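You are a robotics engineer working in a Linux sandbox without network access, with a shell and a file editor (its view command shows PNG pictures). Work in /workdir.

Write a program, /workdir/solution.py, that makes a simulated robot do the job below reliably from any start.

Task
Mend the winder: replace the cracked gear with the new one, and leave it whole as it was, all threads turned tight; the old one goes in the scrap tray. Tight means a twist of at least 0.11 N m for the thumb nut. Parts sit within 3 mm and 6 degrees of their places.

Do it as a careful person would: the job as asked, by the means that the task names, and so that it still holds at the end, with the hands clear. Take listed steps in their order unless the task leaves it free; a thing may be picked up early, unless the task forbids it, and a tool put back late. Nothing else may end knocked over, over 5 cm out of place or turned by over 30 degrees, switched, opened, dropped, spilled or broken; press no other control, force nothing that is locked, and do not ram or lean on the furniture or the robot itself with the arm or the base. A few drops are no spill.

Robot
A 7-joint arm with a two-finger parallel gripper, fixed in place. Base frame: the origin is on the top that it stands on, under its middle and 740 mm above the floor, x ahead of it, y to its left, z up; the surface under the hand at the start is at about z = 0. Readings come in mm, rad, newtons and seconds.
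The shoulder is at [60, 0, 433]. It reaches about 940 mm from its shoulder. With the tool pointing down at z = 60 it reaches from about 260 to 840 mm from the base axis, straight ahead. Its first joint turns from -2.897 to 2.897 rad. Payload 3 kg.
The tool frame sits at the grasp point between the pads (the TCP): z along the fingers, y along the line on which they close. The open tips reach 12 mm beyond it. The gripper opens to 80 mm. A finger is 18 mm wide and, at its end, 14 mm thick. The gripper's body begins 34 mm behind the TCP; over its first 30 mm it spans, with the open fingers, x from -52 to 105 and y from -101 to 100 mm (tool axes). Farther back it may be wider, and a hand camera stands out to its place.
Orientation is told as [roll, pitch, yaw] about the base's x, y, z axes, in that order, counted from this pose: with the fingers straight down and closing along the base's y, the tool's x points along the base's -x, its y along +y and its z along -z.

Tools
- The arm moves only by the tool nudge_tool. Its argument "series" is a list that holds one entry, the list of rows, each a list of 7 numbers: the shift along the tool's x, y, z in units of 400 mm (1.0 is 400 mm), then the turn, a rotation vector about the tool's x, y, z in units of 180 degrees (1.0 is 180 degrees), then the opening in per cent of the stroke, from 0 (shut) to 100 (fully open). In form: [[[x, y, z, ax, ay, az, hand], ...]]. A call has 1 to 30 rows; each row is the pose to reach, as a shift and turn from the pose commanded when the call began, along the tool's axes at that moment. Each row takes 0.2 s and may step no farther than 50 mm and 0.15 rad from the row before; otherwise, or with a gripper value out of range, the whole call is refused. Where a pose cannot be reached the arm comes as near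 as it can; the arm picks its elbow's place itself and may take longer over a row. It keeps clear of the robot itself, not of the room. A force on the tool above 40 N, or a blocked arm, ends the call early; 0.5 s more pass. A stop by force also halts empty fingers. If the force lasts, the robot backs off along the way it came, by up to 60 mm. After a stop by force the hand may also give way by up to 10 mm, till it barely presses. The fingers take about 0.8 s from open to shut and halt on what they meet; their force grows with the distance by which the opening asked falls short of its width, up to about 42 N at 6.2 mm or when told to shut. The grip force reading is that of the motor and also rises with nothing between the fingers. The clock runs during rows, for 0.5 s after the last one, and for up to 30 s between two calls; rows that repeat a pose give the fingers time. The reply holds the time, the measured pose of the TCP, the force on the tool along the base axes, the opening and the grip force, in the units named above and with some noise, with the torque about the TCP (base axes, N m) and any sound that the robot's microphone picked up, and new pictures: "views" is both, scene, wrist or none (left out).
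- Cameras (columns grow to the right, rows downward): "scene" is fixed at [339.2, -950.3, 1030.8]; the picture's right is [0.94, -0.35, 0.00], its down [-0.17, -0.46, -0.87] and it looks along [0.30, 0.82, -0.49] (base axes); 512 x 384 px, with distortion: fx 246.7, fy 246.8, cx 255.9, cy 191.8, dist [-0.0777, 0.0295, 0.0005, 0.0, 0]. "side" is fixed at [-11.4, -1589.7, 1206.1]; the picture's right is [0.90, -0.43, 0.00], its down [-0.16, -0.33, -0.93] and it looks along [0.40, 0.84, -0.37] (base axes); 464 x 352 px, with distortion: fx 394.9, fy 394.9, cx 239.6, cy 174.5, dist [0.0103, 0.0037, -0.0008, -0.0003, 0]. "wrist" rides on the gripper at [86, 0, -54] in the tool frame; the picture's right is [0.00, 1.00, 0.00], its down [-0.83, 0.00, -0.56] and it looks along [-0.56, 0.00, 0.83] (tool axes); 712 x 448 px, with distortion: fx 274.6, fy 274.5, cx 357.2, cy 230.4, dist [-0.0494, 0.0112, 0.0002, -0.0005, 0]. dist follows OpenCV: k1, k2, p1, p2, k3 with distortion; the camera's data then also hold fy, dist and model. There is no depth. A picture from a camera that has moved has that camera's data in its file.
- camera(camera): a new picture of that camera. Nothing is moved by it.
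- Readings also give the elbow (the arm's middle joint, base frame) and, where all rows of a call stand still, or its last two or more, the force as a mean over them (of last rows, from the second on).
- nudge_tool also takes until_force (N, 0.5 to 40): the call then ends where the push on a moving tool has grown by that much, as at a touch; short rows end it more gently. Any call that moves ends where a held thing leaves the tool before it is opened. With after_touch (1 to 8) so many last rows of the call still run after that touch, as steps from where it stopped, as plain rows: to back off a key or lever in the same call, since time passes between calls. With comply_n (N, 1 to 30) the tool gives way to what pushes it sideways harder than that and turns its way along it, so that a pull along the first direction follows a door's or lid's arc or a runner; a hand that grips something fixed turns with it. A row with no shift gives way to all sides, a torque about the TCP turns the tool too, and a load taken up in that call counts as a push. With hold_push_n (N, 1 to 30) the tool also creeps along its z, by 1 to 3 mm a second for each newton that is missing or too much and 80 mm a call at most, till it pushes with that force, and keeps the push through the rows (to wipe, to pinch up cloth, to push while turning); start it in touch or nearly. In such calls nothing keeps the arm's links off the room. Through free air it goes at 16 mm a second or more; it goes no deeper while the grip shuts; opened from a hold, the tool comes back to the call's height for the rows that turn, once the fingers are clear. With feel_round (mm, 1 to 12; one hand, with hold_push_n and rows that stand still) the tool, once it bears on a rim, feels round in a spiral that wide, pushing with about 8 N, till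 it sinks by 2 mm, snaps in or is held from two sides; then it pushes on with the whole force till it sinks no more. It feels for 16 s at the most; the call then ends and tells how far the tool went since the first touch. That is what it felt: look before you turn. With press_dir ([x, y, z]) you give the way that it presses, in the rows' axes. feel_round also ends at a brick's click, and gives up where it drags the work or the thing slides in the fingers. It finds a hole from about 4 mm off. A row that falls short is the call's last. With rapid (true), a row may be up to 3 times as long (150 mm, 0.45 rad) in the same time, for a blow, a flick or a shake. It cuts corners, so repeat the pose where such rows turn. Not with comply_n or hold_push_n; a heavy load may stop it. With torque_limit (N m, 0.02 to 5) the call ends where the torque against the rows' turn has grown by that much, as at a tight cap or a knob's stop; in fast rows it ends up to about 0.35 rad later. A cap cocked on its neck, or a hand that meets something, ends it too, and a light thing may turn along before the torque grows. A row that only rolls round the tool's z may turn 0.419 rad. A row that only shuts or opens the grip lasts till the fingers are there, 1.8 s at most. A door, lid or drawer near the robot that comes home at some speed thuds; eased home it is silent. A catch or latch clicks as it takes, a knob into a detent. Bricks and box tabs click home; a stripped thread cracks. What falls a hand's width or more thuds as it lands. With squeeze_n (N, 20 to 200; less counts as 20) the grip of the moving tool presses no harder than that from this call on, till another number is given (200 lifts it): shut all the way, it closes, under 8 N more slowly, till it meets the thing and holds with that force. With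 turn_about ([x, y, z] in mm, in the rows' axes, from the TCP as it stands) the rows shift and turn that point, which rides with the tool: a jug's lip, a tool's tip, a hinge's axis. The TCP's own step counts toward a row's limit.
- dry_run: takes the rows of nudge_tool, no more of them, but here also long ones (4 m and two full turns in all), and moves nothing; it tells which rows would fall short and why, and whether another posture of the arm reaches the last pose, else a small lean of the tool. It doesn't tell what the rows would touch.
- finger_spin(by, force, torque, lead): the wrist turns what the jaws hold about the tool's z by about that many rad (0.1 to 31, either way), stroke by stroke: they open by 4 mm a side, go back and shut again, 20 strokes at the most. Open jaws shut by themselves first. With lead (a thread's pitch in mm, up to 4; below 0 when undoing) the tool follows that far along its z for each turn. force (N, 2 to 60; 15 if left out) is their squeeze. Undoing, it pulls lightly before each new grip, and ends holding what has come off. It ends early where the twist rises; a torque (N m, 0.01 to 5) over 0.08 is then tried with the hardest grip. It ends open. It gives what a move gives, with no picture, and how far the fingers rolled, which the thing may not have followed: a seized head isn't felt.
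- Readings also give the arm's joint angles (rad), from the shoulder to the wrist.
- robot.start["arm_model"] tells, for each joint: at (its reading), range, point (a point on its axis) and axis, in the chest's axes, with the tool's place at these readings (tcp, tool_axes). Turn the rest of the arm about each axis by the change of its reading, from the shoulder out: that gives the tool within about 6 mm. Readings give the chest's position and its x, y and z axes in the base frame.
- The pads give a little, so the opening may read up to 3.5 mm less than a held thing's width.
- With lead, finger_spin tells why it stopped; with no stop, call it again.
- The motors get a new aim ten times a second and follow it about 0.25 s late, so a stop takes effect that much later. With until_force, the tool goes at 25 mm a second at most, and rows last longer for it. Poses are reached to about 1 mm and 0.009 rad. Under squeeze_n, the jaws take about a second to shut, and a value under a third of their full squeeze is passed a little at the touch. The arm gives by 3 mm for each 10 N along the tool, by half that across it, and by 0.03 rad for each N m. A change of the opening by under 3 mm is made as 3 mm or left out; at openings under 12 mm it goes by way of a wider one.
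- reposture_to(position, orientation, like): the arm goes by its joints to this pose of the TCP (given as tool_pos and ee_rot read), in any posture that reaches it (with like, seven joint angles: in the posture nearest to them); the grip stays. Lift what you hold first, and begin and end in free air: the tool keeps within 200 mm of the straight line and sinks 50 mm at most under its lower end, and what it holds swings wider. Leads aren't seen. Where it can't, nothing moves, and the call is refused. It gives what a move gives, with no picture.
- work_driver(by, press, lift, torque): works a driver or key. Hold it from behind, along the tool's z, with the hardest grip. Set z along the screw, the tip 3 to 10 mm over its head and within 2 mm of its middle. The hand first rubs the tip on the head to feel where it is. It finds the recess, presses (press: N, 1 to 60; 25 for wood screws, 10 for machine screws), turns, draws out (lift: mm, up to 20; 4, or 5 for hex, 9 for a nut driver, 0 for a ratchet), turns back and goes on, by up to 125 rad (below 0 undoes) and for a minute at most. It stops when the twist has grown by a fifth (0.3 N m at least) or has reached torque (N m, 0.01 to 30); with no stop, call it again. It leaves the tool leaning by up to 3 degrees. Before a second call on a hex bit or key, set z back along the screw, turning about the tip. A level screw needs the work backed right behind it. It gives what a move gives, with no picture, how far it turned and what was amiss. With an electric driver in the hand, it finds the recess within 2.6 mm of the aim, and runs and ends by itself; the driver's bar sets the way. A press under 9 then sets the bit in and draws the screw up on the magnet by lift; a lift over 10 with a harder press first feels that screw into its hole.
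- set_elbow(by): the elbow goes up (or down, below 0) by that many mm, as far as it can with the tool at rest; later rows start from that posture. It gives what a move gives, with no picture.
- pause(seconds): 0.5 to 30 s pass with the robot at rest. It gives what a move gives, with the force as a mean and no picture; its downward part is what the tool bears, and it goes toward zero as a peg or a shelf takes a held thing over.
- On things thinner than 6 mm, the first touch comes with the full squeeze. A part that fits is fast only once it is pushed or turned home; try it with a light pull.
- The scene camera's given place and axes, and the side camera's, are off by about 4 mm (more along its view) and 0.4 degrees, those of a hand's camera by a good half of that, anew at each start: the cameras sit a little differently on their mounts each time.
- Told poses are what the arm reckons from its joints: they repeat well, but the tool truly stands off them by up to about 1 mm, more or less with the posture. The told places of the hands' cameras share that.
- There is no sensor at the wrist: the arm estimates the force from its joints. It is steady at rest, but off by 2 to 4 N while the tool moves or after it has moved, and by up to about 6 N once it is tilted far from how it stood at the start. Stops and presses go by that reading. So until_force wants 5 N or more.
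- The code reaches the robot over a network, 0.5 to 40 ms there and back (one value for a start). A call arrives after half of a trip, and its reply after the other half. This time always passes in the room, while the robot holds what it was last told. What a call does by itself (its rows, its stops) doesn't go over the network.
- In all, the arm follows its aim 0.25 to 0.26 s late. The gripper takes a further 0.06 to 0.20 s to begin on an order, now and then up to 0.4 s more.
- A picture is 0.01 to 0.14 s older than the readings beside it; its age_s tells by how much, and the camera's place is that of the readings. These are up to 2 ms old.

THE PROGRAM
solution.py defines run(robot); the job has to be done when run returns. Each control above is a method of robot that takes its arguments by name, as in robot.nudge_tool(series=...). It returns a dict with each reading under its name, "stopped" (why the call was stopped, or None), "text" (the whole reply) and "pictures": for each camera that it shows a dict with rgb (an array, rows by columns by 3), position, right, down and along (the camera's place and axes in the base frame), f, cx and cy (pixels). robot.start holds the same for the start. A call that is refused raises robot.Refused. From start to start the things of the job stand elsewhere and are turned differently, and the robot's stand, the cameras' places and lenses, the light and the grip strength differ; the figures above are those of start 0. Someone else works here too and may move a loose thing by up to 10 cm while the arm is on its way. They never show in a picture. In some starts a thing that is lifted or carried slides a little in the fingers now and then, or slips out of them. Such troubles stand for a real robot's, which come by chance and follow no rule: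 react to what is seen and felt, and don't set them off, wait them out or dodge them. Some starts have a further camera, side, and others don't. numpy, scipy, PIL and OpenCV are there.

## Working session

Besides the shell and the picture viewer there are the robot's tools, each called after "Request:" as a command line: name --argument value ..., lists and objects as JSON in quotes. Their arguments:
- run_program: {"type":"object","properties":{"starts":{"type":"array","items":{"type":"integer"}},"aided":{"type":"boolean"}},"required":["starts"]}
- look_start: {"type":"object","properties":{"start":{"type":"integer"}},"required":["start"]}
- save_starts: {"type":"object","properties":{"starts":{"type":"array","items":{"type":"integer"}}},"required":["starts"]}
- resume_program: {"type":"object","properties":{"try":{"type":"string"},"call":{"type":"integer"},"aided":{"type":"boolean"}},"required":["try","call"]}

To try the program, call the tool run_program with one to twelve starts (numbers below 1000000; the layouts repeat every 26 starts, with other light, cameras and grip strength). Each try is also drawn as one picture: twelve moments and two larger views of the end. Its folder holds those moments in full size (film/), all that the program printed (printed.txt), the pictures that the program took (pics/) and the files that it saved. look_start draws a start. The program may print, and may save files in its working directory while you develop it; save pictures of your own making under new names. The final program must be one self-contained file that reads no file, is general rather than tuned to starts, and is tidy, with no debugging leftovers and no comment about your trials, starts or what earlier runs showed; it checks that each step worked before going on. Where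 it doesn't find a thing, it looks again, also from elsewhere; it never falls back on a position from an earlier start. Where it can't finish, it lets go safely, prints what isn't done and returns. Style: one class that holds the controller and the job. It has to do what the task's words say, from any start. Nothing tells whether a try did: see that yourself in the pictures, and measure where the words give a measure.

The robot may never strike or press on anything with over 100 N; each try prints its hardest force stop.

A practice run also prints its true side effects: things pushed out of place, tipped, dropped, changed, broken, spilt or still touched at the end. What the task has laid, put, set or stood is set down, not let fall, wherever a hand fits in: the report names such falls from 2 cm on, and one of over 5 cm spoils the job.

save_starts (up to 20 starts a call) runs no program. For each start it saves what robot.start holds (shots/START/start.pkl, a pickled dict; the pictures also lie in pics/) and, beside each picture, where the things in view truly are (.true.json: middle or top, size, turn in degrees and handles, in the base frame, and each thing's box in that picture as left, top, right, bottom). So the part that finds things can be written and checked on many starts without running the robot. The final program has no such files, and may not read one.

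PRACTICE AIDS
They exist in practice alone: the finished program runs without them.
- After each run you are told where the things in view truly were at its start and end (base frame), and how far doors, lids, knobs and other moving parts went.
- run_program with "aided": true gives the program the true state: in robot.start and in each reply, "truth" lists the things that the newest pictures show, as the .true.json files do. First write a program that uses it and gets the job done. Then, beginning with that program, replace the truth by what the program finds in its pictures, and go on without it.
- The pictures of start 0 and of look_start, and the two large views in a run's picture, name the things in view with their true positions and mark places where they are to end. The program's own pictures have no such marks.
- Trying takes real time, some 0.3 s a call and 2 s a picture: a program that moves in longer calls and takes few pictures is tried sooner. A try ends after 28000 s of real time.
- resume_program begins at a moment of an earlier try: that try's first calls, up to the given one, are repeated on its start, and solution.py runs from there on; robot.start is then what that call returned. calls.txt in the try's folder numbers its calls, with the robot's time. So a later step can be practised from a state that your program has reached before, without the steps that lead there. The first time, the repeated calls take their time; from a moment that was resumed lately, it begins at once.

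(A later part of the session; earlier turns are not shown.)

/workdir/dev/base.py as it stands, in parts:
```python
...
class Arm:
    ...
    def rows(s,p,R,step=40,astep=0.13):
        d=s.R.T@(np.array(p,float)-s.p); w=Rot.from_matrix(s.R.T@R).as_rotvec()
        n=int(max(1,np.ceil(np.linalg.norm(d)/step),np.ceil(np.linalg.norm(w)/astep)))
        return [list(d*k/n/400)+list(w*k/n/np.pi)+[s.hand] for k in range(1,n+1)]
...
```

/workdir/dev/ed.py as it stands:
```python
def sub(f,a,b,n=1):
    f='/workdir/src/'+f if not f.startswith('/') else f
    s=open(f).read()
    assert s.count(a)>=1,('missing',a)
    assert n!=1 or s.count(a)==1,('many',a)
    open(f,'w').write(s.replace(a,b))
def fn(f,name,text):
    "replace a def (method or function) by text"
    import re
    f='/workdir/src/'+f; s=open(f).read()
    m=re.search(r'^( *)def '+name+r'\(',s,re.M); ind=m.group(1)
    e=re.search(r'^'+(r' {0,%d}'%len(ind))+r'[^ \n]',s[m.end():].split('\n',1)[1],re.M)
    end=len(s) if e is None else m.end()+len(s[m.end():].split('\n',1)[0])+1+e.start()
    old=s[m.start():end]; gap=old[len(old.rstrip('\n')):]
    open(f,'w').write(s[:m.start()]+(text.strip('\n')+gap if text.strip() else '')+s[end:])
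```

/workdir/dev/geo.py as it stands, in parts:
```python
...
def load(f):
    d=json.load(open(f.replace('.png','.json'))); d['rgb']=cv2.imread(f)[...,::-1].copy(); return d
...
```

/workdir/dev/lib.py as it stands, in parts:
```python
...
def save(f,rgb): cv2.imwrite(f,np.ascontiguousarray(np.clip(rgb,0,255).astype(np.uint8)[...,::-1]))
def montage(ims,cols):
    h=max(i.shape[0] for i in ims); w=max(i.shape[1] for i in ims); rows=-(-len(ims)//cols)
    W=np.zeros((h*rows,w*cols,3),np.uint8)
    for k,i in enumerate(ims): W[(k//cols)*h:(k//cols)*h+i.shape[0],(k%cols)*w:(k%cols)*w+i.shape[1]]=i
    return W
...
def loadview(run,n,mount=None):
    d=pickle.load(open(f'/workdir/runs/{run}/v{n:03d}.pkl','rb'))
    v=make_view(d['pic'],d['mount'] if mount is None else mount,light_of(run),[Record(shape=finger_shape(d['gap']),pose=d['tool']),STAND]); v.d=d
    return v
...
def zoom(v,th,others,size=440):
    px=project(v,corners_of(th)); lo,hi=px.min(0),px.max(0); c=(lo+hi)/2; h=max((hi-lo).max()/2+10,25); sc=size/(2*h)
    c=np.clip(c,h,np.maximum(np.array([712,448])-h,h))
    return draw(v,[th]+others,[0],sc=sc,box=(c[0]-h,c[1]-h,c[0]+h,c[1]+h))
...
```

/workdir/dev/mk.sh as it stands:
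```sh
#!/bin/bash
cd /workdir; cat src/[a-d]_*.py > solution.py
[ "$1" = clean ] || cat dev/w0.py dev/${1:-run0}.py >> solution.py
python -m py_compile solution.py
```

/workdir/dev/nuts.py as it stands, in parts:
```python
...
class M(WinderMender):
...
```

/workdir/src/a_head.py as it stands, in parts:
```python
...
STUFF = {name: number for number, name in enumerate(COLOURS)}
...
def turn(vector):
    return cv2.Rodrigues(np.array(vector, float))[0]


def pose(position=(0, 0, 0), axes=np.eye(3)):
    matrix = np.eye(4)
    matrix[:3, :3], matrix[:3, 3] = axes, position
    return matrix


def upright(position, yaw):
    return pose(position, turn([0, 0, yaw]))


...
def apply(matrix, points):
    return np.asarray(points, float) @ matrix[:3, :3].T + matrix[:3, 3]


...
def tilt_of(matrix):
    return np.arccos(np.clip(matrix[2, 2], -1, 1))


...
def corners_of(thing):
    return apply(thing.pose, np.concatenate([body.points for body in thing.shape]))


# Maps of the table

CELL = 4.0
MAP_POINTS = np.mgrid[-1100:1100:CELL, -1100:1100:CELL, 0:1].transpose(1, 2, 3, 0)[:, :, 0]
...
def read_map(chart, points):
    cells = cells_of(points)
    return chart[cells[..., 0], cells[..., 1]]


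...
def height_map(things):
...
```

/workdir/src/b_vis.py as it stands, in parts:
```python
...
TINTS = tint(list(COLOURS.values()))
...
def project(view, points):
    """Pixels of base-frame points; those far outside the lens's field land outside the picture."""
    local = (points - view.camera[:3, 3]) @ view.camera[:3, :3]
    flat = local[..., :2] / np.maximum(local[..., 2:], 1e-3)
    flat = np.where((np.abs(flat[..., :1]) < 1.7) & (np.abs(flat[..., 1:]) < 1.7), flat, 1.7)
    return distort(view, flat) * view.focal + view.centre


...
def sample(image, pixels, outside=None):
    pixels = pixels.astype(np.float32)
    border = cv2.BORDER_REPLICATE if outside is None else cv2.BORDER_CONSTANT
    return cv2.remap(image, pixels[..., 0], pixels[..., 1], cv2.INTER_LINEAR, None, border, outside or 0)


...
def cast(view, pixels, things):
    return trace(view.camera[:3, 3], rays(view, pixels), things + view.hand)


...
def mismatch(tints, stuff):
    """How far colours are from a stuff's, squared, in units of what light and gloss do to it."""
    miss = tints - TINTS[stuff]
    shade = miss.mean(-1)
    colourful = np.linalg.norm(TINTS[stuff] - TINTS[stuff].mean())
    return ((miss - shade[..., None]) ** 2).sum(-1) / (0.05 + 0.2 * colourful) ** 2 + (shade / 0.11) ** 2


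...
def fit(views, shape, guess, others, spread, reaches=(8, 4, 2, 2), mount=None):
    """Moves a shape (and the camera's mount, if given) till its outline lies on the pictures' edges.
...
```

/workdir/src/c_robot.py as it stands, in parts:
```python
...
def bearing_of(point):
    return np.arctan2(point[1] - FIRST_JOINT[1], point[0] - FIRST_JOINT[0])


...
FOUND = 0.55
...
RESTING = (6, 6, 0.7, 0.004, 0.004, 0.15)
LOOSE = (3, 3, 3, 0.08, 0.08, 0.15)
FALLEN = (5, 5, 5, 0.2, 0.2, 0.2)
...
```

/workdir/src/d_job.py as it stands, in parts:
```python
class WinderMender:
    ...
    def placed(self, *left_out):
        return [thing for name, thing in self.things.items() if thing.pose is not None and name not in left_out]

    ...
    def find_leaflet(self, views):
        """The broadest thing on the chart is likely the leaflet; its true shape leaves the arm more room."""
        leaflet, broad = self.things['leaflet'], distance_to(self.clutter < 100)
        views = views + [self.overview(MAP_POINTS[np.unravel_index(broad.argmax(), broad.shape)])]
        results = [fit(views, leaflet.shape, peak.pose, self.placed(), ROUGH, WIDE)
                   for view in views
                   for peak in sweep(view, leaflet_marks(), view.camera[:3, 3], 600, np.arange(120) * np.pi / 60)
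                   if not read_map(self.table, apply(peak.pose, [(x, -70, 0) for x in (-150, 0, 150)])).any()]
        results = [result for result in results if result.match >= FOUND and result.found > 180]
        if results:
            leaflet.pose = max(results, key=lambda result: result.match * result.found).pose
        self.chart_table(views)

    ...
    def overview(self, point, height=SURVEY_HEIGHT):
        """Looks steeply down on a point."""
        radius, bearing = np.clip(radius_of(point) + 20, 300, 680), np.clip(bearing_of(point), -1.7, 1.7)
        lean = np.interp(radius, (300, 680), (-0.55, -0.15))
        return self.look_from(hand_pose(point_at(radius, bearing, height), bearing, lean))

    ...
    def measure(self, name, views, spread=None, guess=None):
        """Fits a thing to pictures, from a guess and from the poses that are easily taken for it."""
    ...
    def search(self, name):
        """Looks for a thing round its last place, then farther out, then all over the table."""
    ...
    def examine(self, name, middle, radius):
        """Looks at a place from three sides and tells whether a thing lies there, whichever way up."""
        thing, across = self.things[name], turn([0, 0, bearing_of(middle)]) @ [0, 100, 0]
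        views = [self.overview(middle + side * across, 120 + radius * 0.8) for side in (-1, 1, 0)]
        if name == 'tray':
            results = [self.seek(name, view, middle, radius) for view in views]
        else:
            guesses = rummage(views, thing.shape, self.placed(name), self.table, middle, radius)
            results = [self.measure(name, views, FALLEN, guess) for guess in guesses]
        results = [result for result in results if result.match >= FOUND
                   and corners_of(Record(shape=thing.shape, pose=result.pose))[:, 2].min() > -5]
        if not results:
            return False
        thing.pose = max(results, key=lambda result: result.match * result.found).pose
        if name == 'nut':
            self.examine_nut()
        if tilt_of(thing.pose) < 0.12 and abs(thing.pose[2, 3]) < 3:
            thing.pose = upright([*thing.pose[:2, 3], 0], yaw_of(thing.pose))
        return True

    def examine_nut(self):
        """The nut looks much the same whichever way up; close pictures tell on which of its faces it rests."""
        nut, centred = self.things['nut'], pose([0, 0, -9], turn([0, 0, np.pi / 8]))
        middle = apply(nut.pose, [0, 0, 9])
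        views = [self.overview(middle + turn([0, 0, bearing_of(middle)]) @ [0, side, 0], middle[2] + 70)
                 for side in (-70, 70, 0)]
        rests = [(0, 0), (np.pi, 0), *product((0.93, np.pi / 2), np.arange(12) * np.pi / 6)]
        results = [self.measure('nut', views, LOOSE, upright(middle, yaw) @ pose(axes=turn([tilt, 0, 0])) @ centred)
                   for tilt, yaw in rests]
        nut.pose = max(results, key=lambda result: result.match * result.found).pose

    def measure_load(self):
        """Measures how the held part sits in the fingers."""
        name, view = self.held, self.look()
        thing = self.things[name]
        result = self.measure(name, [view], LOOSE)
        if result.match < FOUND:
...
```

```bash
cd /workdir; cat > /tmp/t2.py <<'E'
import sys; sys.path.insert(0,'/workdir/dev')
from nuts import *
out=pickle.load(open('/workdir/dev/nuts.pkl','rb'))
def w(o):
    views=[loadview(o['run'],n) for n in o['ns']]; m=M(views[0]); nut=m.things['nut']; others=m.placed('nut')
    res=[]
    for p,match,found in o['rs']:
        per=[fit([v],nut.shape,p,others,(1,1,1,0.03,0.03,0.05),(4,2,2)) for v in views]
        dice=[]
        for v,r in zip(views,per):
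            c=project(v,apply(r.pose,[[0,0,9]]))[0]; px=(np.mgrid[-45:46,-45:46].reshape(2,-1).T+c.round())
            st,ow,_=cast(v,px,[Record(shape=nut.shape,pose=r.pose)]+others)
            own=ow==0; t=sample(v.tint,px[None])[0]
            dark=(mismatch(t,STUFF['hole'])<mismatch(t,STUFF['brass']))&(t.mean(1)<TINTS[STUFF['hole']].mean()+0.08)&own
            pred=own&(st==STUFF['hole'])
            dice.append((2*(dark&pred).sum(),dark.sum()+pred.sum()))
        dice=np.array(dice).sum(0)
        res.append((np.degrees(tilt_of(p)),match*found,sum(r.match*r.found for r in per),np.mean([r.match for r in per]),(dice[0]+20)/(dice[1]+20)))
    return np.array(res)
if __name__=='__main__':
    with Pool(2) as p: R=p.map(w,out)
    pickle.dump(R,open('/workdir/dev/nuts2.pkl','wb'))
    for o,r in zip(out,R):
        cls=np.digitize(r[:,0],[25,70,110,155])
        print(o['run'],o['ns'][-1],re.search(r't(\S+)\) ',o['line']).group(1).ljust(6),' | '.join(' '.join(f'{r[cls==c,j].max()/r[:,j].max():.2f}' if (cls==c).any() else '  - ' for c in range(5)) for j in (1,2,4)))
E
OMP_NUM_THREADS=1 OPENBLAS_NUM_THREADS=1 python /tmp/t2.py
```

```text
038_start59 302 179.4  0.86 0.58 0.48 0.43 1.00 | 0.87 0.58 0.55 0.48 1.00 | 0.98 0.24 0.08 0.06 1.00
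039_start61 314 1.5    1.00 0.57 0.50 0.56 0.89 | 1.00 0.62 0.53 0.62 0.92 | 1.00 0.22 0.30 0.20 0.97
039_start61 349 0.6    1.00 0.62 0.52 0.61 0.95 | 1.00 0.65 0.53 0.61 0.97 | 1.00 0.22 0.33 0.23 0.97
039_start61 386 0.0    1.00 0.49 0.57 0.40 0.85 | 1.00 0.58 0.59 0.49 0.92 | 1.00 0.06 0.06 0.05 0.92
039_start61 421 0.0    1.00 0.60 0.61   -  0.92 | 1.00 0.68 0.66   -  0.88 | 1.00 0.06 0.08   -  0.96
040_start59 301 0.0    1.00 0.58 0.68 0.62 0.96 | 1.00 0.61 0.68 0.61 1.00 | 1.00 0.10 0.12 0.08 0.98
040_start59 335 0.0    1.00 0.55 0.64 0.59 0.94 | 1.00 0.64 0.71 0.57 0.94 | 1.00 0.10 0.13 0.08 0.97
040_start59 390 86.3   0.38 0.51 1.00   -  0.41 | 0.42 0.56 1.00   -  0.46 | 0.07 0.82 1.00   -  0.07
040_start59 435 0.0    1.00 0.57 0.64 0.49 0.89 | 1.00 0.72 0.69 0.56 0.98 | 1.00 0.11 0.13 0.09 0.97
040_start59 468 0.0    1.00 0.59 0.60   -  0.96 | 0.98 0.55 0.58   -  1.00 | 1.00 0.09 0.11   -  0.97
040_start59 493 0.0    1.00 0.55 0.62 0.52 0.87 | 1.00 0.55 0.67 0.64 0.98 | 1.00 0.09 0.11 0.08 0.96
040_start59 555 49.8   0.12 0.23 0.19 1.00 0.06 | 0.10 0.23 0.20 1.00 0.06 | 1.00 1.00 1.00 0.69 1.00
041_start59 302 179.7  0.88 0.59 0.49 0.45 1.00 | 0.90 0.63 0.59 0.49 1.00 | 0.97 0.07 0.08 0.06 1.00
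041_start59 340 176.5  0.94 0.69 0.71   -  1.00 | 0.93 0.68 0.67   -  1.00 | 1.00 0.10 0.11   -  0.99
041_start59 382 95.7   0.49 0.61 1.00   -  0.39 | 0.40 0.46 1.00   -  0.37 | 0.09 0.33 1.00   -  0.08
041_start59 419 90.9   0.38 0.50 1.00   -  0.36 | 0.42 0.59 1.00   -  0.45 | 0.07 0.95 1.00   -  0.07
042_start59 302 179.5  0.91 0.62 0.49 0.40 1.00 | 0.91 0.61 0.54 0.49 1.00 | 1.00 0.07 0.08 0.06 0.98
042_start59 340 176.4  0.93 0.69 0.75   -  1.00 | 0.88 0.67 0.70   -  1.00 | 1.00 0.11 0.11   -  1.00
042_start59 378 87.4   0.29 0.42 1.00   -  0.29 | 0.26 0.43 1.00   -  0.26 | 0.20 0.40 1.00   -  0.20
042_start59 417 0.0    1.00 0.54 0.70   -  0.88 | 1.00 0.59 0.68   -  0.92 | 1.00 0.10 0.12   -  0.98
043_start135 349 2.1    1.00 0.51 0.47 0.46 0.86 | 1.00 0.60 0.47 0.56 0.95 | 1.00 0.30 0.46 0.29 0.94
043_start136 318 0.0    1.00 0.56 0.56 0.47 0.88 | 1.00 0.59 0.61 0.52 0.94 | 1.00 0.10 0.12 0.08 0.97
048_start250 290 0.0    1.00 0.68 0.73 0.66 0.90 | 1.00 0.62 0.64 0.59 1.00 | 1.00 0.14 0.14 0.13 0.97
051_start250 290 114.3  0.87 0.74 0.75 1.00 0.97 | 1.00 0.68 0.67 0.68 0.96 | 1.00 0.13 0.15 0.14 0.95
051_start250 315 0.0    1.00 0.67 0.75 0.70 0.94 | 1.00 0.63 0.66 0.59 0.98 | 1.00 0.13 0.15 0.11 0.96
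```

```bash
cd /workdir; cat > /tmp/t3.py <<'E'
import sys; sys.path.insert(0,'/workdir/dev')
from nuts import *
out=pickle.load(open('/workdir/dev/nuts.pkl','rb'))
R=pickle.load(open('/workdir/dev/nuts2.pkl','rb'))
def w(k):
    o,r=out[k],R[k]
    best=o['rs'][int(np.argmax(r[:,1]*r[:,4]))][0]
    if abs(best[2,2])<0.9: return None
    views=[loadview(o['run'],n) for n in o['ns']]; m=M(views[0]); nut=m.things['nut']; others=m.placed('nut')
    middle=apply(best,[0,0,9]); res=[]
    for tilt in (0,np.pi):
        g=upright(middle,0)@pose(axes=turn([tilt,0,0]))@pose([0,0,-9])
        j=m.measure('nut',views,(3,3,3,.004,.004,.15),g)
        per=[fit([v],nut.shape,j.pose,others,(1,1,1,0.002,0.002,0.05),(4,2,2)) for v in views]
        per2=[m.measure('nut',[v],(2,2,2,0.002,0.002,0.15),g) for v in views]
        res.append((j.match*j.found,sum(r.match*r.found for r in per),np.mean([r.match for r in per]),np.mean([r.match for r in per2]),corners_of(Record(shape=nut.shape,pose=j.pose))[:,2].min()))
    return np.array(res)
if __name__=='__main__':
    with Pool(2) as p: Q=p.map(w,range(len(out)))
    for o,q in zip(out,Q):
        if q is not None: print(o['run'],o['ns'][-1],re.search(r't(\S+)\) ',o['line']).group(1).ljust(6),q[1,:4]/q[0,:4],q[:,4])
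E
OMP_NUM_THREADS=1 OPENBLAS_NUM_THREADS=1 python /tmp/t3.py
```

```text
038_start59 302 179.4  [1.21 1.19 1.04 1.06] [-2.49 -0.24]
039_start61 314 1.5    [0.9  0.87 0.92 0.92] [32.68 34.93]
039_start61 349 0.6    [0.91 0.9  0.93 0.88] [32.72 34.97]
039_start61 386 0.0    [0.89 0.85 0.9  0.89] [0.93 3.27]
039_start61 421 0.0    [0.84 0.85 0.89 0.9 ] [0.59 2.7 ]
040_start59 301 0.0    [0.84 0.88 0.91 0.9 ] [-0.29  1.96]
040_start59 335 0.0    [0.89 0.87 0.9  0.91] [-0.16  2.14]
040_start59 435 0.0    [0.87 0.85 0.9  0.88] [-0.07  2.18]
040_start59 468 0.0    [0.83 0.84 0.89 0.88] [-0.2  2.2]
040_start59 493 0.0    [0.84 0.87 0.89 0.9 ] [-0.21  2.19]
041_start59 302 179.7  [1.16 1.21 1.06 1.06] [-2.3  -0.05]
041_start59 340 176.5  [1.03 1.02 0.97 0.98] [-2.28 -0.08]
042_start59 302 179.5  [1.22 1.25 1.07 1.07] [-2.28 -0.02]
042_start59 340 176.4  [1.06 1.03 0.99 0.98] [-2.16  0.02]
042_start59 417 0.0    [0.82 0.79 0.87 0.85] [0.07 2.37]
043_start135 349 2.1    [0.85 0.87 0.91 0.92] [33.29 35.59]
043_start136 318 0.0    [0.8  0.79 0.87 0.88] [0.17 2.49]
048_start250 290 0.0    [0.84 0.81 0.87 0.88] [-0.33  2.02]
051_start250 290 114.3  [0.91 0.85 0.89 0.89] [0.3  2.56]
051_start250 315 0.0    [0.97 0.81 0.87 0.89] [0.19 2.44]
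```

```bash
cd /workdir; python - <<'E'
import sys; sys.path.insert(0,'dev')
from ed import *
fn('d_job.py','examine_nut','''
    def examine_nut(self):
        """The nut looks much the same whichever way up; close pictures tell on which of its faces it rests."""
        nut, others, centred = self.things['nut'], self.placed('nut'), pose([0, 0, -9], turn([0, 0, np.pi / 8]))
        middle = apply(nut.pose, [0, 0, 9])
        views = [self.overview(middle + turn([0, 0, bearing_of(middle)]) @ [0, side, 0], middle[2] + 70)
                 for side in (-70, 70, 0)]
        ground, rests = read_map(height_map(others), middle), []
        for tilt, yaw in ((0, 0), (np.pi, 0), *product((0.93, np.pi / 2), np.arange(12) * np.pi / 6)):
            guess = upright(middle, yaw) @ pose(axes=turn([tilt, 0, 0])) @ centred
            rest = self.measure('nut', views, LOOSE if 0 < tilt < np.pi else LEVEL, guess).pose
            results = [fit([view], nut.shape, rest, others, (1, 1, 1, 0.002, 0.002, 0.05), (4, 2, 2)) for view in views]
            gap = min(abs(lowest_of(nut.shape, rest) - ground), 3)
            rests.append((sum(result.match * result.found for result in results) * (1 - 0.04 * gap), rest))
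        nut.pose = self.measure('nut', views, LOOSE, max(rests, key=itemgetter(0))[1]).pose
''')
sub('d_job.py','''        results = [result for result in results if result.match >= FOUND
                   and corners_of(Record(shape=thing.shape, pose=result.pose))[:, 2].min() > -5]
''','''        results = [result for result in results if result.match >= FOUND and lowest_of(thing.shape, result.pose) > -5]
''')
sub('a_head.py','''

# Maps of the table''','''

def lowest_of(shape, place):
    return corners_of(Record(shape=shape, pose=place))[:, 2].min()


# Maps of the table''')
sub('c_robot.py',"LOOSE = (3, 3, 3, 0.08","LEVEL = (3, 3, 3, 0.004, 0.004, 0.15)\nLOOSE = (3, 3, 3, 0.08")
E
cat > /tmp/t4.py <<'E'
import sys; sys.path.insert(0,'/workdir/dev')
from nuts import *
def w(c):
    run,ns,line=c
    views=[loadview(run,n) for n in ns]; m=M(views[0]); it=iter(views); m.overview=lambda *a: next(it)
    t=time.process_time(); m.examine_nut(); p=m.things['nut'].pose
    return run,ns[-1],re.search(r't(\S+)\) ',line).group(1),'->',round(np.degrees(tilt_of(p)),1),p[:3,3].round(1),round(time.process_time()-t,1)
if __name__=='__main__':
    with Pool(2) as p:
        for r in p.map(w,cases): print(*r)
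E
OMP_NUM_THREADS=1 OPENBLAS_NUM_THREADS=1 python /tmp/t4.py; awk 'length>120' src/*.py
```

```text
038_start59 302 179.4 -> 179.3 [ 579.9 -378.8   17.8] 8.2
039_start61 314 1.5 -> 1.4 [531.5 160.8  32.7] 9.1
039_start61 349 0.6 -> 0.8 [532.2 161.6  32.8] 10.1
039_start61 386 0.0 -> 0.7 [594.4 129.9   1. ] 8.2
039_start61 421 0.0 -> 1.1 [550.  153.9   0.6] 8.3
040_start59 301 0.0 -> 0.5 [ 588.8 -337.    -0.3] 8.1
040_start59 335 0.0 -> 0.3 [ 588.5 -337.5   -0.1] 9.3
040_start59 390 86.3 -> 106.8 [ 550.9 -412.3   15.9] 8.4
040_start59 435 0.0 -> 2.1 [ 398.4 -390.5   -0.1] 7.6
040_start59 468 0.0 -> 2.4 [ 584.6 -358.6   -0.2] 8.7
040_start59 493 0.0 -> 0.4 [ 550.2 -406.6   -0.1] 10.0
040_start59 555 49.8 -> 123.2 [ 103.6 -107.2   65.8] 5.0
041_start59 302 179.7 -> 179.7 [ 579.9 -378.7   18. ] 8.2
041_start59 340 176.5 -> 176.7 [ 395.4 -388.9   17.8] 8.6
041_start59 382 95.7 -> 95.9 [ 400.4 -400.3   14.1] 9.6
041_start59 419 90.9 -> 90.8 [ 402.1 -395.3   12.7] 9.6
042_start59 302 179.5 -> 179.5 [ 579.7 -378.6   18. ] 9.7
042_start59 340 176.4 -> 176.6 [ 395.  -387.6   17.9] 9.4
042_start59 378 87.4 -> 87.6 [ 387.  -391.8   12.5] 9.7
042_start59 417 0.0 -> 1.5 [ 392.8 -402.4   -0. ] 9.6
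043_start135 349 2.1 -> 1.6 [ 604.1 -208.    33.3] 10.8
043_start136 318 0.0 -> 1.9 [ 493.8 -331.4    0.2] 9.8
048_start250 290 0.0 -> 2.7 [ 479.6 -467.2   -0.3] 9.9
051_start250 290 114.3 -> 3.5 [ 478.6 -466.6    0.5] 10.1
051_start250 315 0.0 -> 4.6 [ 478.8 -467.     0.3] 9.6
```

```bash
cd /workdir; cat > /tmp/t5.py <<'E'
import sys; sys.path.insert(0,'/workdir/dev')
from nuts import *
def w(c):
    run,ns=c
    views=[loadview(run,n) for n in ns]; m=M(views[0]); nut=m.things['nut']; others=m.placed('nut')
    centred=pose([0,0,-9],turn([0,0,np.pi/8])); middle=apply(nut.pose,[0,0,9]); ground=read_map(height_map(others),middle); rows=[]
    for tilt, yaw in ((0, 0), (np.pi, 0), *product((0.93, np.pi / 2), np.arange(12) * np.pi / 6)):
        guess = upright(middle, yaw) @ pose(axes=turn([tilt, 0, 0])) @ centred
        j = m.measure('nut', views, LOOSE if 0 < tilt < np.pi else LEVEL, guess); rest=j.pose
        results = [fit([view], nut.shape, rest, others, (1, 1, 1, 0.002, 0.002, 0.05), (4, 2, 2)) for view in views]
        rows.append((sum(r.match*r.found for r in results),j.match*j.found,j.match,np.mean([r.match for r in results]),lowest_of(nut.shape,rest)-ground,np.degrees(tilt_of(rest)),np.degrees(np.arctan2(rest[1,2],rest[0,2])),rest))
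    rows.sort(key=lambda r:-r[0])
    ims=[zoom(v,Record(shape=nut.shape,pose=r[-1]),others,240) for r in rows[:2] for v in views]
    return run,ns,np.array([r[:-1] for r in rows[:5]]),ims
if __name__=='__main__':
    with Pool(2) as p:
        ims=[]
        for r in p.map(w,[('040_start59',[384,387,390]),('041_start59',[376,379,382]),('041_start59',[413,416,419]),('042_start59',[372,375,378])]): print(*r[:2]); print(r[2]); ims+=r[3]
    save('/workdir/dev/a.png',montage(ims,6))
E
OMP_NUM_THREADS=1 OPENBLAS_NUM_THREADS=1 python /tmp/t5.py
```

```text
040_start59 [384, 387, 390]
[[179.75 145.48   0.71   0.75  -1.74 105.75 136.2 ]
 [174.65 137.82   0.7    0.75  -1.87 105.35 134.48]
 [174.46 146.51   0.72   0.74  -1.6  105.89 135.07]
 [171.92 169.8    0.87   0.84  -1.03  86.49 -44.56]
 [168.44 166.92   0.86   0.85  -1.04  86.76 -43.7 ]]
041_start59 [376, 379, 382]
[[160.71 120.46   0.73   0.8   -1.78  94.05 107.95]
 [157.72 130.12   0.75   0.78  -1.62  95.74 109.27]
 [154.67  95.27   0.66   0.78  -1.89  92.62 110.37]
 [153.65 116.55   0.71   0.8   -0.68  91.83 109.78]
 [ 96.11  89.73   0.59   0.61  -1.42 102.3  113.43]]
041_start59 [413, 416, 419]
[[153.64 151.71   0.86   0.83  -1.11  90.83 129.89]
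 [136.23 122.46   0.66   0.68  -1.99 103.39 130.57]
 [133.49 120.28   0.65   0.67  -1.4  103.64 130.19]
 [129.3  116.27   0.64   0.66  -1.99 104.13 129.69]
 [125.42 116.51   0.64   0.65  -1.61 104.33 130.88]]
042_start59 [372, 375, 378]
[[ 164.87  160.27    0.86    0.84   -0.87   87.87   26.54]
 [ 162.66  152.96    0.83    0.82   -1.     87.51   27.18]
 [ 158.19  157.73    0.84    0.81   -0.89   87.88   27.42]
 [ 123.76  112.15    0.68    0.69    0.79   90.02 -153.15]
 [ 119.64  112.19    0.68    0.69    0.46   89.07 -153.17]]
```

View /workdir/dev/a.png

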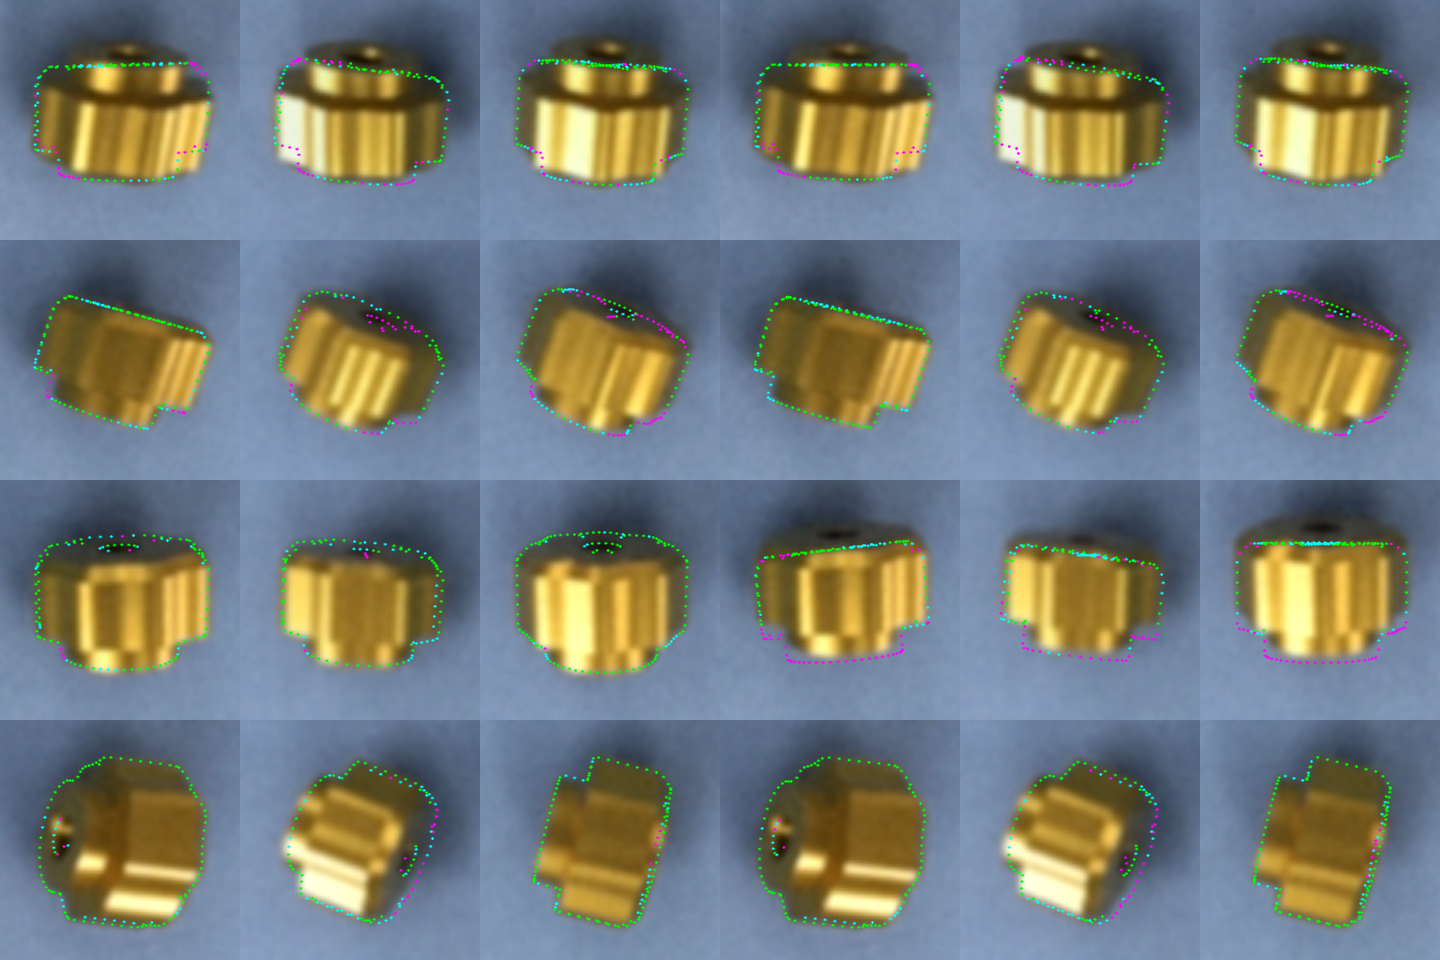

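```bash
cd /workdir; python - <<'E'
import sys; sys.path.insert(0,'dev')
from ed import *
sub('d_job.py',"rests.append((sum(result.match * result.found for result in results) * (1 - 0.04 * gap), rest))","rests.append((sum(result.match ** 3 * result.found for result in results) * (1 - 0.07 * gap), rest))")
E
OMP_NUM_THREADS=1 OPENBLAS_NUM_THREADS=1 python /tmp/t4.py | cut -d' ' -f1-5 | paste - - ; awk 'length>120' src/*.py; bash dev/mk.sh; python -m pyflakes solution.py 2>/dev/null | head
```

```text
038_start59 302 179.4 -> 179.3	039_start61 314 1.5 -> 1.4
039_start61 349 0.6 -> 0.8	039_start61 386 0.0 -> 0.7
039_start61 421 0.0 -> 1.1	040_start59 301 0.0 -> 0.5
040_start59 335 0.0 -> 0.3	040_start59 390 86.3 -> 86.4
040_start59 435 0.0 -> 2.1	040_start59 468 0.0 -> 2.4
040_start59 493 0.0 -> 0.4	040_start59 555 49.8 -> 123.2
041_start59 302 179.7 -> 179.7	041_start59 340 176.5 -> 176.7
041_start59 382 95.7 -> 94.6	041_start59 419 90.9 -> 90.8
042_start59 302 179.5 -> 179.5	042_start59 340 176.4 -> 176.6
042_start59 378 87.4 -> 87.6	042_start59 417 0.0 -> 1.5
043_start135 349 2.1 -> 1.6	043_start136 318 0.0 -> 1.9
048_start250 290 0.0 -> 2.7	051_start250 290 114.3 -> 3.5
051_start250 315 0.0 -> 4.6	
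```

Request:
run_program --starts '[300,303,306,309,314,317,322,327,333,337]'

```text
start 300: the program ran to its end; ended at 640 s after 370 calls; force stops 0; side effects: none; picture: runs/052_start300/film.png
truly, at the start (base frame, mm): new gear middle [826.0, -259.0, 22.0], turned 43.0 degrees; bobbin middle [434.0, -260.0, 77.0], turned 0.0 degrees; crank middle [537.0, -260.0, 78.0], turned 0.0 degrees; thumb nut middle [515.0, -260.0, 76.0], turned 0.0 degrees; cracked gear middle [515.0, -260.0, 43.0], turned 0.0 degrees; scrap tray top [40.0, -340.0, 4.0], turned 0.0 degrees; leaflet middle [402.0, -54.0, 133.0], turned -1.0 degrees; weaving cone middle [810.0, 90.0, 75.0], turned 0.0 degrees
truly, at the end (base frame, mm): new gear middle [515.0, -260.0, 43.0], turned 0.0 degrees; bobbin middle [434.0, -260.0, 77.0], turned -2.0 degrees; crank middle [537.0, -259.0, 78.0], turned 0.0 degrees; thumb nut middle [515.0, -260.0, 76.0], turned 66.0 degrees; cracked gear middle [39.0, -338.0, 26.0], turned -67.0 degrees; scrap tray top [40.0, -340.0, 4.0], turned 0.0 degrees; leaflet middle [402.0, -54.0, 133.0], turned -1.0 degrees
The nut holds a twist of 0.50 N m.
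LEFT []

start 303: the program ran to its end; ended at 662 s after 391 calls; force stops 0; side effects: none; picture: runs/052_start303/film.png
truly, at the start (base frame, mm): new gear middle [308.0, 784.0, 22.0], turned 113.0 degrees; bobbin middle [210.0, 484.0, 77.0], turned 90.0 degrees; crank middle [210.0, 587.0, 78.0], turned 90.0 degrees; thumb nut middle [210.0, 565.0, 76.0], turned 90.0 degrees; cracked gear middle [210.0, 565.0, 43.0], turned 90.0 degrees; scrap tray top [290.0, 90.0, 4.0], turned 90.0 degrees; leaflet middle [-49.0, 426.0, 133.0], turned 106.0 degrees; weaving cone middle [-140.0, 860.0, 75.0], turned 90.0 degrees
truly, at the end (base frame, mm): new gear middle [210.0, 565.0, 43.0], turned 91.0 degrees; bobbin middle [210.0, 484.0, 77.0], turned 86.0 degrees; crank middle [209.0, 587.0, 78.0], turned 91.0 degrees; thumb nut middle [210.0, 565.0, 76.0], turned -159.0 degrees; cracked gear middle [289.0, 89.0, 26.0], turned 22.0 degrees; scrap tray top [290.0, 90.0, 4.0], turned 90.0 degrees; leaflet middle [-49.0, 426.0, 133.0], turned 106.0 degrees
The nut holds a twist of 0.57 N m.
LEFT []

start 306: the program ran to its end; ended at 738 s after 442 calls; force stops 0; side effects: none; picture: runs/052_start306/film.png
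truly, at the start (base frame, mm): new gear middle [221.0, 752.0, 22.0], turned -36.0 degrees; bobbin middle [210.0, 384.0, 77.0], turned 90.0 degrees; crank middle [210.0, 486.0, 78.0], turned 90.0 degrees; thumb nut middle [210.0, 465.0, 76.0], turned 90.0 degrees; cracked gear middle [210.0, 465.0, 43.0], turned 90.0 degrees; scrap tray top [290.0, -10.0, 4.0], turned 90.0 degrees; leaflet middle [-30.0, 455.0, 133.0], turned 75.0 degrees
truly, at the end (base frame, mm): new gear middle [210.0, 465.0, 43.0], turned 1.0 degrees; bobbin middle [210.0, 384.0, 77.0], turned 90.0 degrees; crank middle [210.0, 487.0, 78.0], turned 91.0 degrees; thumb nut middle [210.0, 465.0, 76.0], turned 158.0 degrees; cracked gear middle [289.0, -11.0, 26.0], turned 23.0 degrees; scrap tray top [290.0, -10.0, 4.0], turned 90.0 degrees; leaflet middle [-30.0, 455.0, 133.0], turned 75.0 degrees
Trouble: the nut slipped out of the fingers.
The nut holds a twist of 0.32 N m.
LEFT []

start 309: the program ran to its end; ended at 663 s after 384 calls; force stops 0; side effects: none; picture: runs/052_start309/film.png
truly, at the start (base frame, mm): new gear middle [811.0, -380.0, 22.0], turned 64.0 degrees; bobbin middle [534.0, -260.0, 77.0], turned 0.0 degrees; crank middle [637.0, -260.0, 78.0], turned 0.0 degrees; thumb nut middle [615.0, -260.0, 76.0], turned 0.0 degrees; cracked gear middle [615.0, -260.0, 43.0], turned 0.0 degrees; scrap tray top [140.0, -340.0, 4.0], turned 0.0 degrees; scrap tray middle [140.0, -340.0, 11.0], turned 0.0 degrees
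truly, at the end (base frame, mm): new gear middle [615.0, -259.0, 43.0], turned 91.0 degrees; bobbin middle [534.0, -259.0, 77.0], turned 0.0 degrees; crank middle [637.0, -259.0, 78.0], turned 1.0 degrees; thumb nut middle [615.0, -260.0, 76.0], turned 65.0 degrees; cracked gear middle [141.0, -341.0, 26.0], turned -45.0 degrees; scrap tray top [140.0, -340.0, 4.0], turned 0.0 degrees; leaflet middle [379.0, 72.0, 133.0], turned 0.0 degrees
The nut holds a twist of 0.32 N m.
LEFT []

start 314: the program ran to its end; ended at 699 s after 418 calls; force stops 0; side effects: none; picture: runs/052_start314/film.png
truly, at the start (base frame, mm): new gear middle [865.0, -208.0, 22.0], turned -8.0 degrees; bobbin middle [534.0, -260.0, 77.0], turned 0.0 degrees; crank middle [637.0, -260.0, 78.0], turned 0.0 degrees; thumb nut middle [615.0, -260.0, 76.0], turned 0.0 degrees; cracked gear middle [615.0, -260.0, 43.0], turned 0.0 degrees; scrap tray top [140.0, -340.0, 4.0], turned 0.0 degrees; leaflet middle [396.0, 43.0, 133.0], turned -1.0 degrees
truly, at the end (base frame, mm): new gear middle [615.0, -260.0, 43.0], turned 0.0 degrees; bobbin middle [534.0, -260.0, 77.0], turned -1.0 degrees; crank middle [636.0, -260.0, 78.0], turned 0.0 degrees; thumb nut middle [615.0, -260.0, 76.0], turned 69.0 degrees; cracked gear middle [141.0, -340.0, 26.0], turned -44.0 degrees; scrap tray top [140.0, -340.0, 4.0], turned 0.0 degrees; leaflet middle [396.0, 43.0, 133.0], turned -1.0 degrees
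Trouble: the crank does not sit right.
The nut holds a twist of 0.48 N m.
LEFT []

start 317: the program ran to its end; ended at 806 s after 473 calls; force stops 0; side effects: none; picture: runs/052_start317/film.png
truly, at the start (base frame, mm): new gear middle [856.0, -275.0, 22.0], turned 139.0 degrees; bobbin middle [534.0, -160.0, 77.0], turned 0.0 degrees; crank middle [637.0, -160.0, 78.0], turned 0.0 degrees; thumb nut middle [615.0, -160.0, 76.0], turned 0.0 degrees; cracked gear middle [615.0, -160.0, 43.0], turned 0.0 degrees; scrap tray top [140.0, -240.0, 4.0], turned 0.0 degrees; leaflet middle [420.0, 44.0, 133.0], turned 0.0 degrees; scrap tray middle [140.0, -240.0, 11.0], turned 0.0 degrees
truly, at the end (base frame, mm): new gear middle [615.0, -160.0, 43.0], turned -179.0 degrees; bobbin middle [534.0, -160.0, 77.0], turned -32.0 degrees; crank middle [637.0, -159.0, 78.0], turned 1.0 degrees; thumb nut middle [615.0, -160.0, 76.0], turned 66.0 degrees; cracked gear middle [139.0, -241.0, 26.0], turned -63.0 degrees; scrap tray top [140.0, -240.0, 4.0], turned 0.0 degrees; leaflet middle [420.0, 46.0, 133.0], turned 0.0 degrees
Trouble: the bobbin slipped out of the fingers.
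Trouble: the cracked gear slipped out of the fingers.
Trouble: the arm did not get through.
The nut holds a twist of 0.25 N m.
LEFT []

start 322: the program ran to its end; ended at 712 s after 409 calls; force stops 0; side effects: none; picture: runs/052_start322/film.png
truly, at the start (base frame, mm): new gear middle [776.0, -344.0, 22.0], turned -44.0 degrees; bobbin middle [434.0, -260.0, 77.0], turned 0.0 degrees; crank middle [537.0, -260.0, 78.0], turned 0.0 degrees; thumb nut middle [515.0, -260.0, 76.0], turned 0.0 degrees; cracked gear middle [515.0, -260.0, 43.0], turned 0.0 degrees; scrap tray top [40.0, -340.0, 4.0], turned 0.0 degrees; scrap tray middle [40.0, -340.0, 11.0], turned 0.0 degrees
truly, at the end (base frame, mm): new gear middle [515.0, -259.0, 43.0], turned -89.0 degrees; bobbin middle [434.0, -260.0, 77.0], turned -5.0 degrees; crank middle [536.0, -259.0, 78.0], turned 1.0 degrees; thumb nut middle [515.0, -260.0, 76.0], turned 66.0 degrees; cracked gear middle [39.0, -341.0, 26.0], turned -67.0 degrees; scrap tray top [40.0, -340.0, 4.0], turned 0.0 degrees; leaflet middle [501.0, -9.0, 133.0], turned 1.0 degrees
Trouble: the crank does not sit right.
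Trouble: the arm did not get there.
Trouble: the nut slipped out of the fingers.
The nut holds a twist of 0.37 N m.
LEFT []

start 327: the program ran to its end; ended at 664 s after 386 calls; force stops 0; side effects: none; picture: runs/052_start327/film.png
truly, at the start (base frame, mm): new gear middle [831.0, -240.0, 22.0], turned -81.0 degrees; bobbin middle [534.0, -160.0, 77.0], turned 0.0 degrees; crank middle [637.0, -160.0, 78.0], turned 0.0 degrees; thumb nut middle [615.0, -160.0, 76.0], turned 0.0 degrees; cracked gear middle [615.0, -160.0, 43.0], turned 0.0 degrees; scrap tray top [140.0, -240.0, 4.0], turned 0.0 degrees; scrap tray middle [140.0, -240.0, 11.0], turned 0.0 degrees
truly, at the end (base frame, mm): new gear middle [615.0, -160.0, 43.0], turned -89.0 degrees; bobbin middle [534.0, -160.0, 77.0], turned -1.0 degrees; crank middle [637.0, -160.0, 78.0], turned 0.0 degrees; thumb nut middle [615.0, -160.0, 76.0], turned 67.0 degrees; cracked gear middle [139.0, -239.0, 26.0], turned -44.0 degrees; scrap tray top [140.0, -240.0, 4.0], turned 0.0 degrees; leaflet middle [409.0, 84.0, 133.0], turned 7.0 degrees
The nut holds a twist of 0.37 N m.
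LEFT []

start 333: the program ran to its end; ended at 650 s after 383 calls; force stops 0; side effects: none; picture: runs/052_start333/film.png
truly, at the start (base frame, mm): new gear middle [847.0, -182.0, 22.0], turned 164.0 degrees; bobbin middle [484.0, -160.0, 77.0], turned 0.0 degrees; crank middle [587.0, -160.0, 78.0], turned 0.0 degrees; thumb nut middle [565.0, -160.0, 76.0], turned 0.0 degrees; cracked gear middle [565.0, -160.0, 43.0], turned 0.0 degrees; scrap tray top [90.0, -240.0, 4.0], turned 0.0 degrees; scrap tray middle [90.0, -240.0, 11.0], turned 0.0 degrees
truly, at the end (base frame, mm): new gear middle [565.0, -160.0, 43.0], turned -179.0 degrees; bobbin middle [484.0, -160.0, 77.0], turned -4.0 degrees; crank middle [586.0, -159.0, 78.0], turned 1.0 degrees; thumb nut middle [565.0, -160.0, 76.0], turned 67.0 degrees; cracked gear middle [91.0, -239.0, 26.0], turned -68.0 degrees; scrap tray top [90.0, -240.0, 4.0], turned 0.0 degrees; leaflet middle [435.0, 79.0, 133.0], turned 9.0 degrees
The nut holds a twist of 0.26 N m.
LEFT []

start 337: the program ran to its end; ended at 713 s after 420 calls; force stops 0; side effects: none; picture: runs/052_start337/film.png
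truly, at the start (base frame, mm): new gear middle [333.0, 738.0, 22.0], turned -90.0 degrees; bobbin middle [210.0, 434.0, 77.0], turned 90.0 degrees; crank middle [210.0, 536.0, 78.0], turned 90.0 degrees; thumb nut middle [210.0, 515.0, 76.0], turned 90.0 degrees; cracked gear middle [210.0, 515.0, 43.0], turned 90.0 degrees; scrap tray top [290.0, 40.0, 4.0], turned 90.0 degrees; leaflet middle [-71.0, 430.0, 133.0], turned 93.0 degrees
truly, at the end (base frame, mm): new gear middle [210.0, 515.0, 43.0], turned -88.0 degrees; bobbin middle [210.0, 434.0, 77.0], turned 87.0 degrees; crank middle [210.0, 537.0, 78.0], turned 91.0 degrees; thumb nut middle [210.0, 515.0, 76.0], turned 68.0 degrees; cracked gear middle [291.0, 39.0, 26.0], turned 22.0 degrees; scrap tray top [290.0, 40.0, 4.0], turned 90.0 degrees; leaflet middle [-71.0, 430.0, 133.0], turned 93.0 degrees
The nut holds a twist of 0.47 N m.
LEFT []
```

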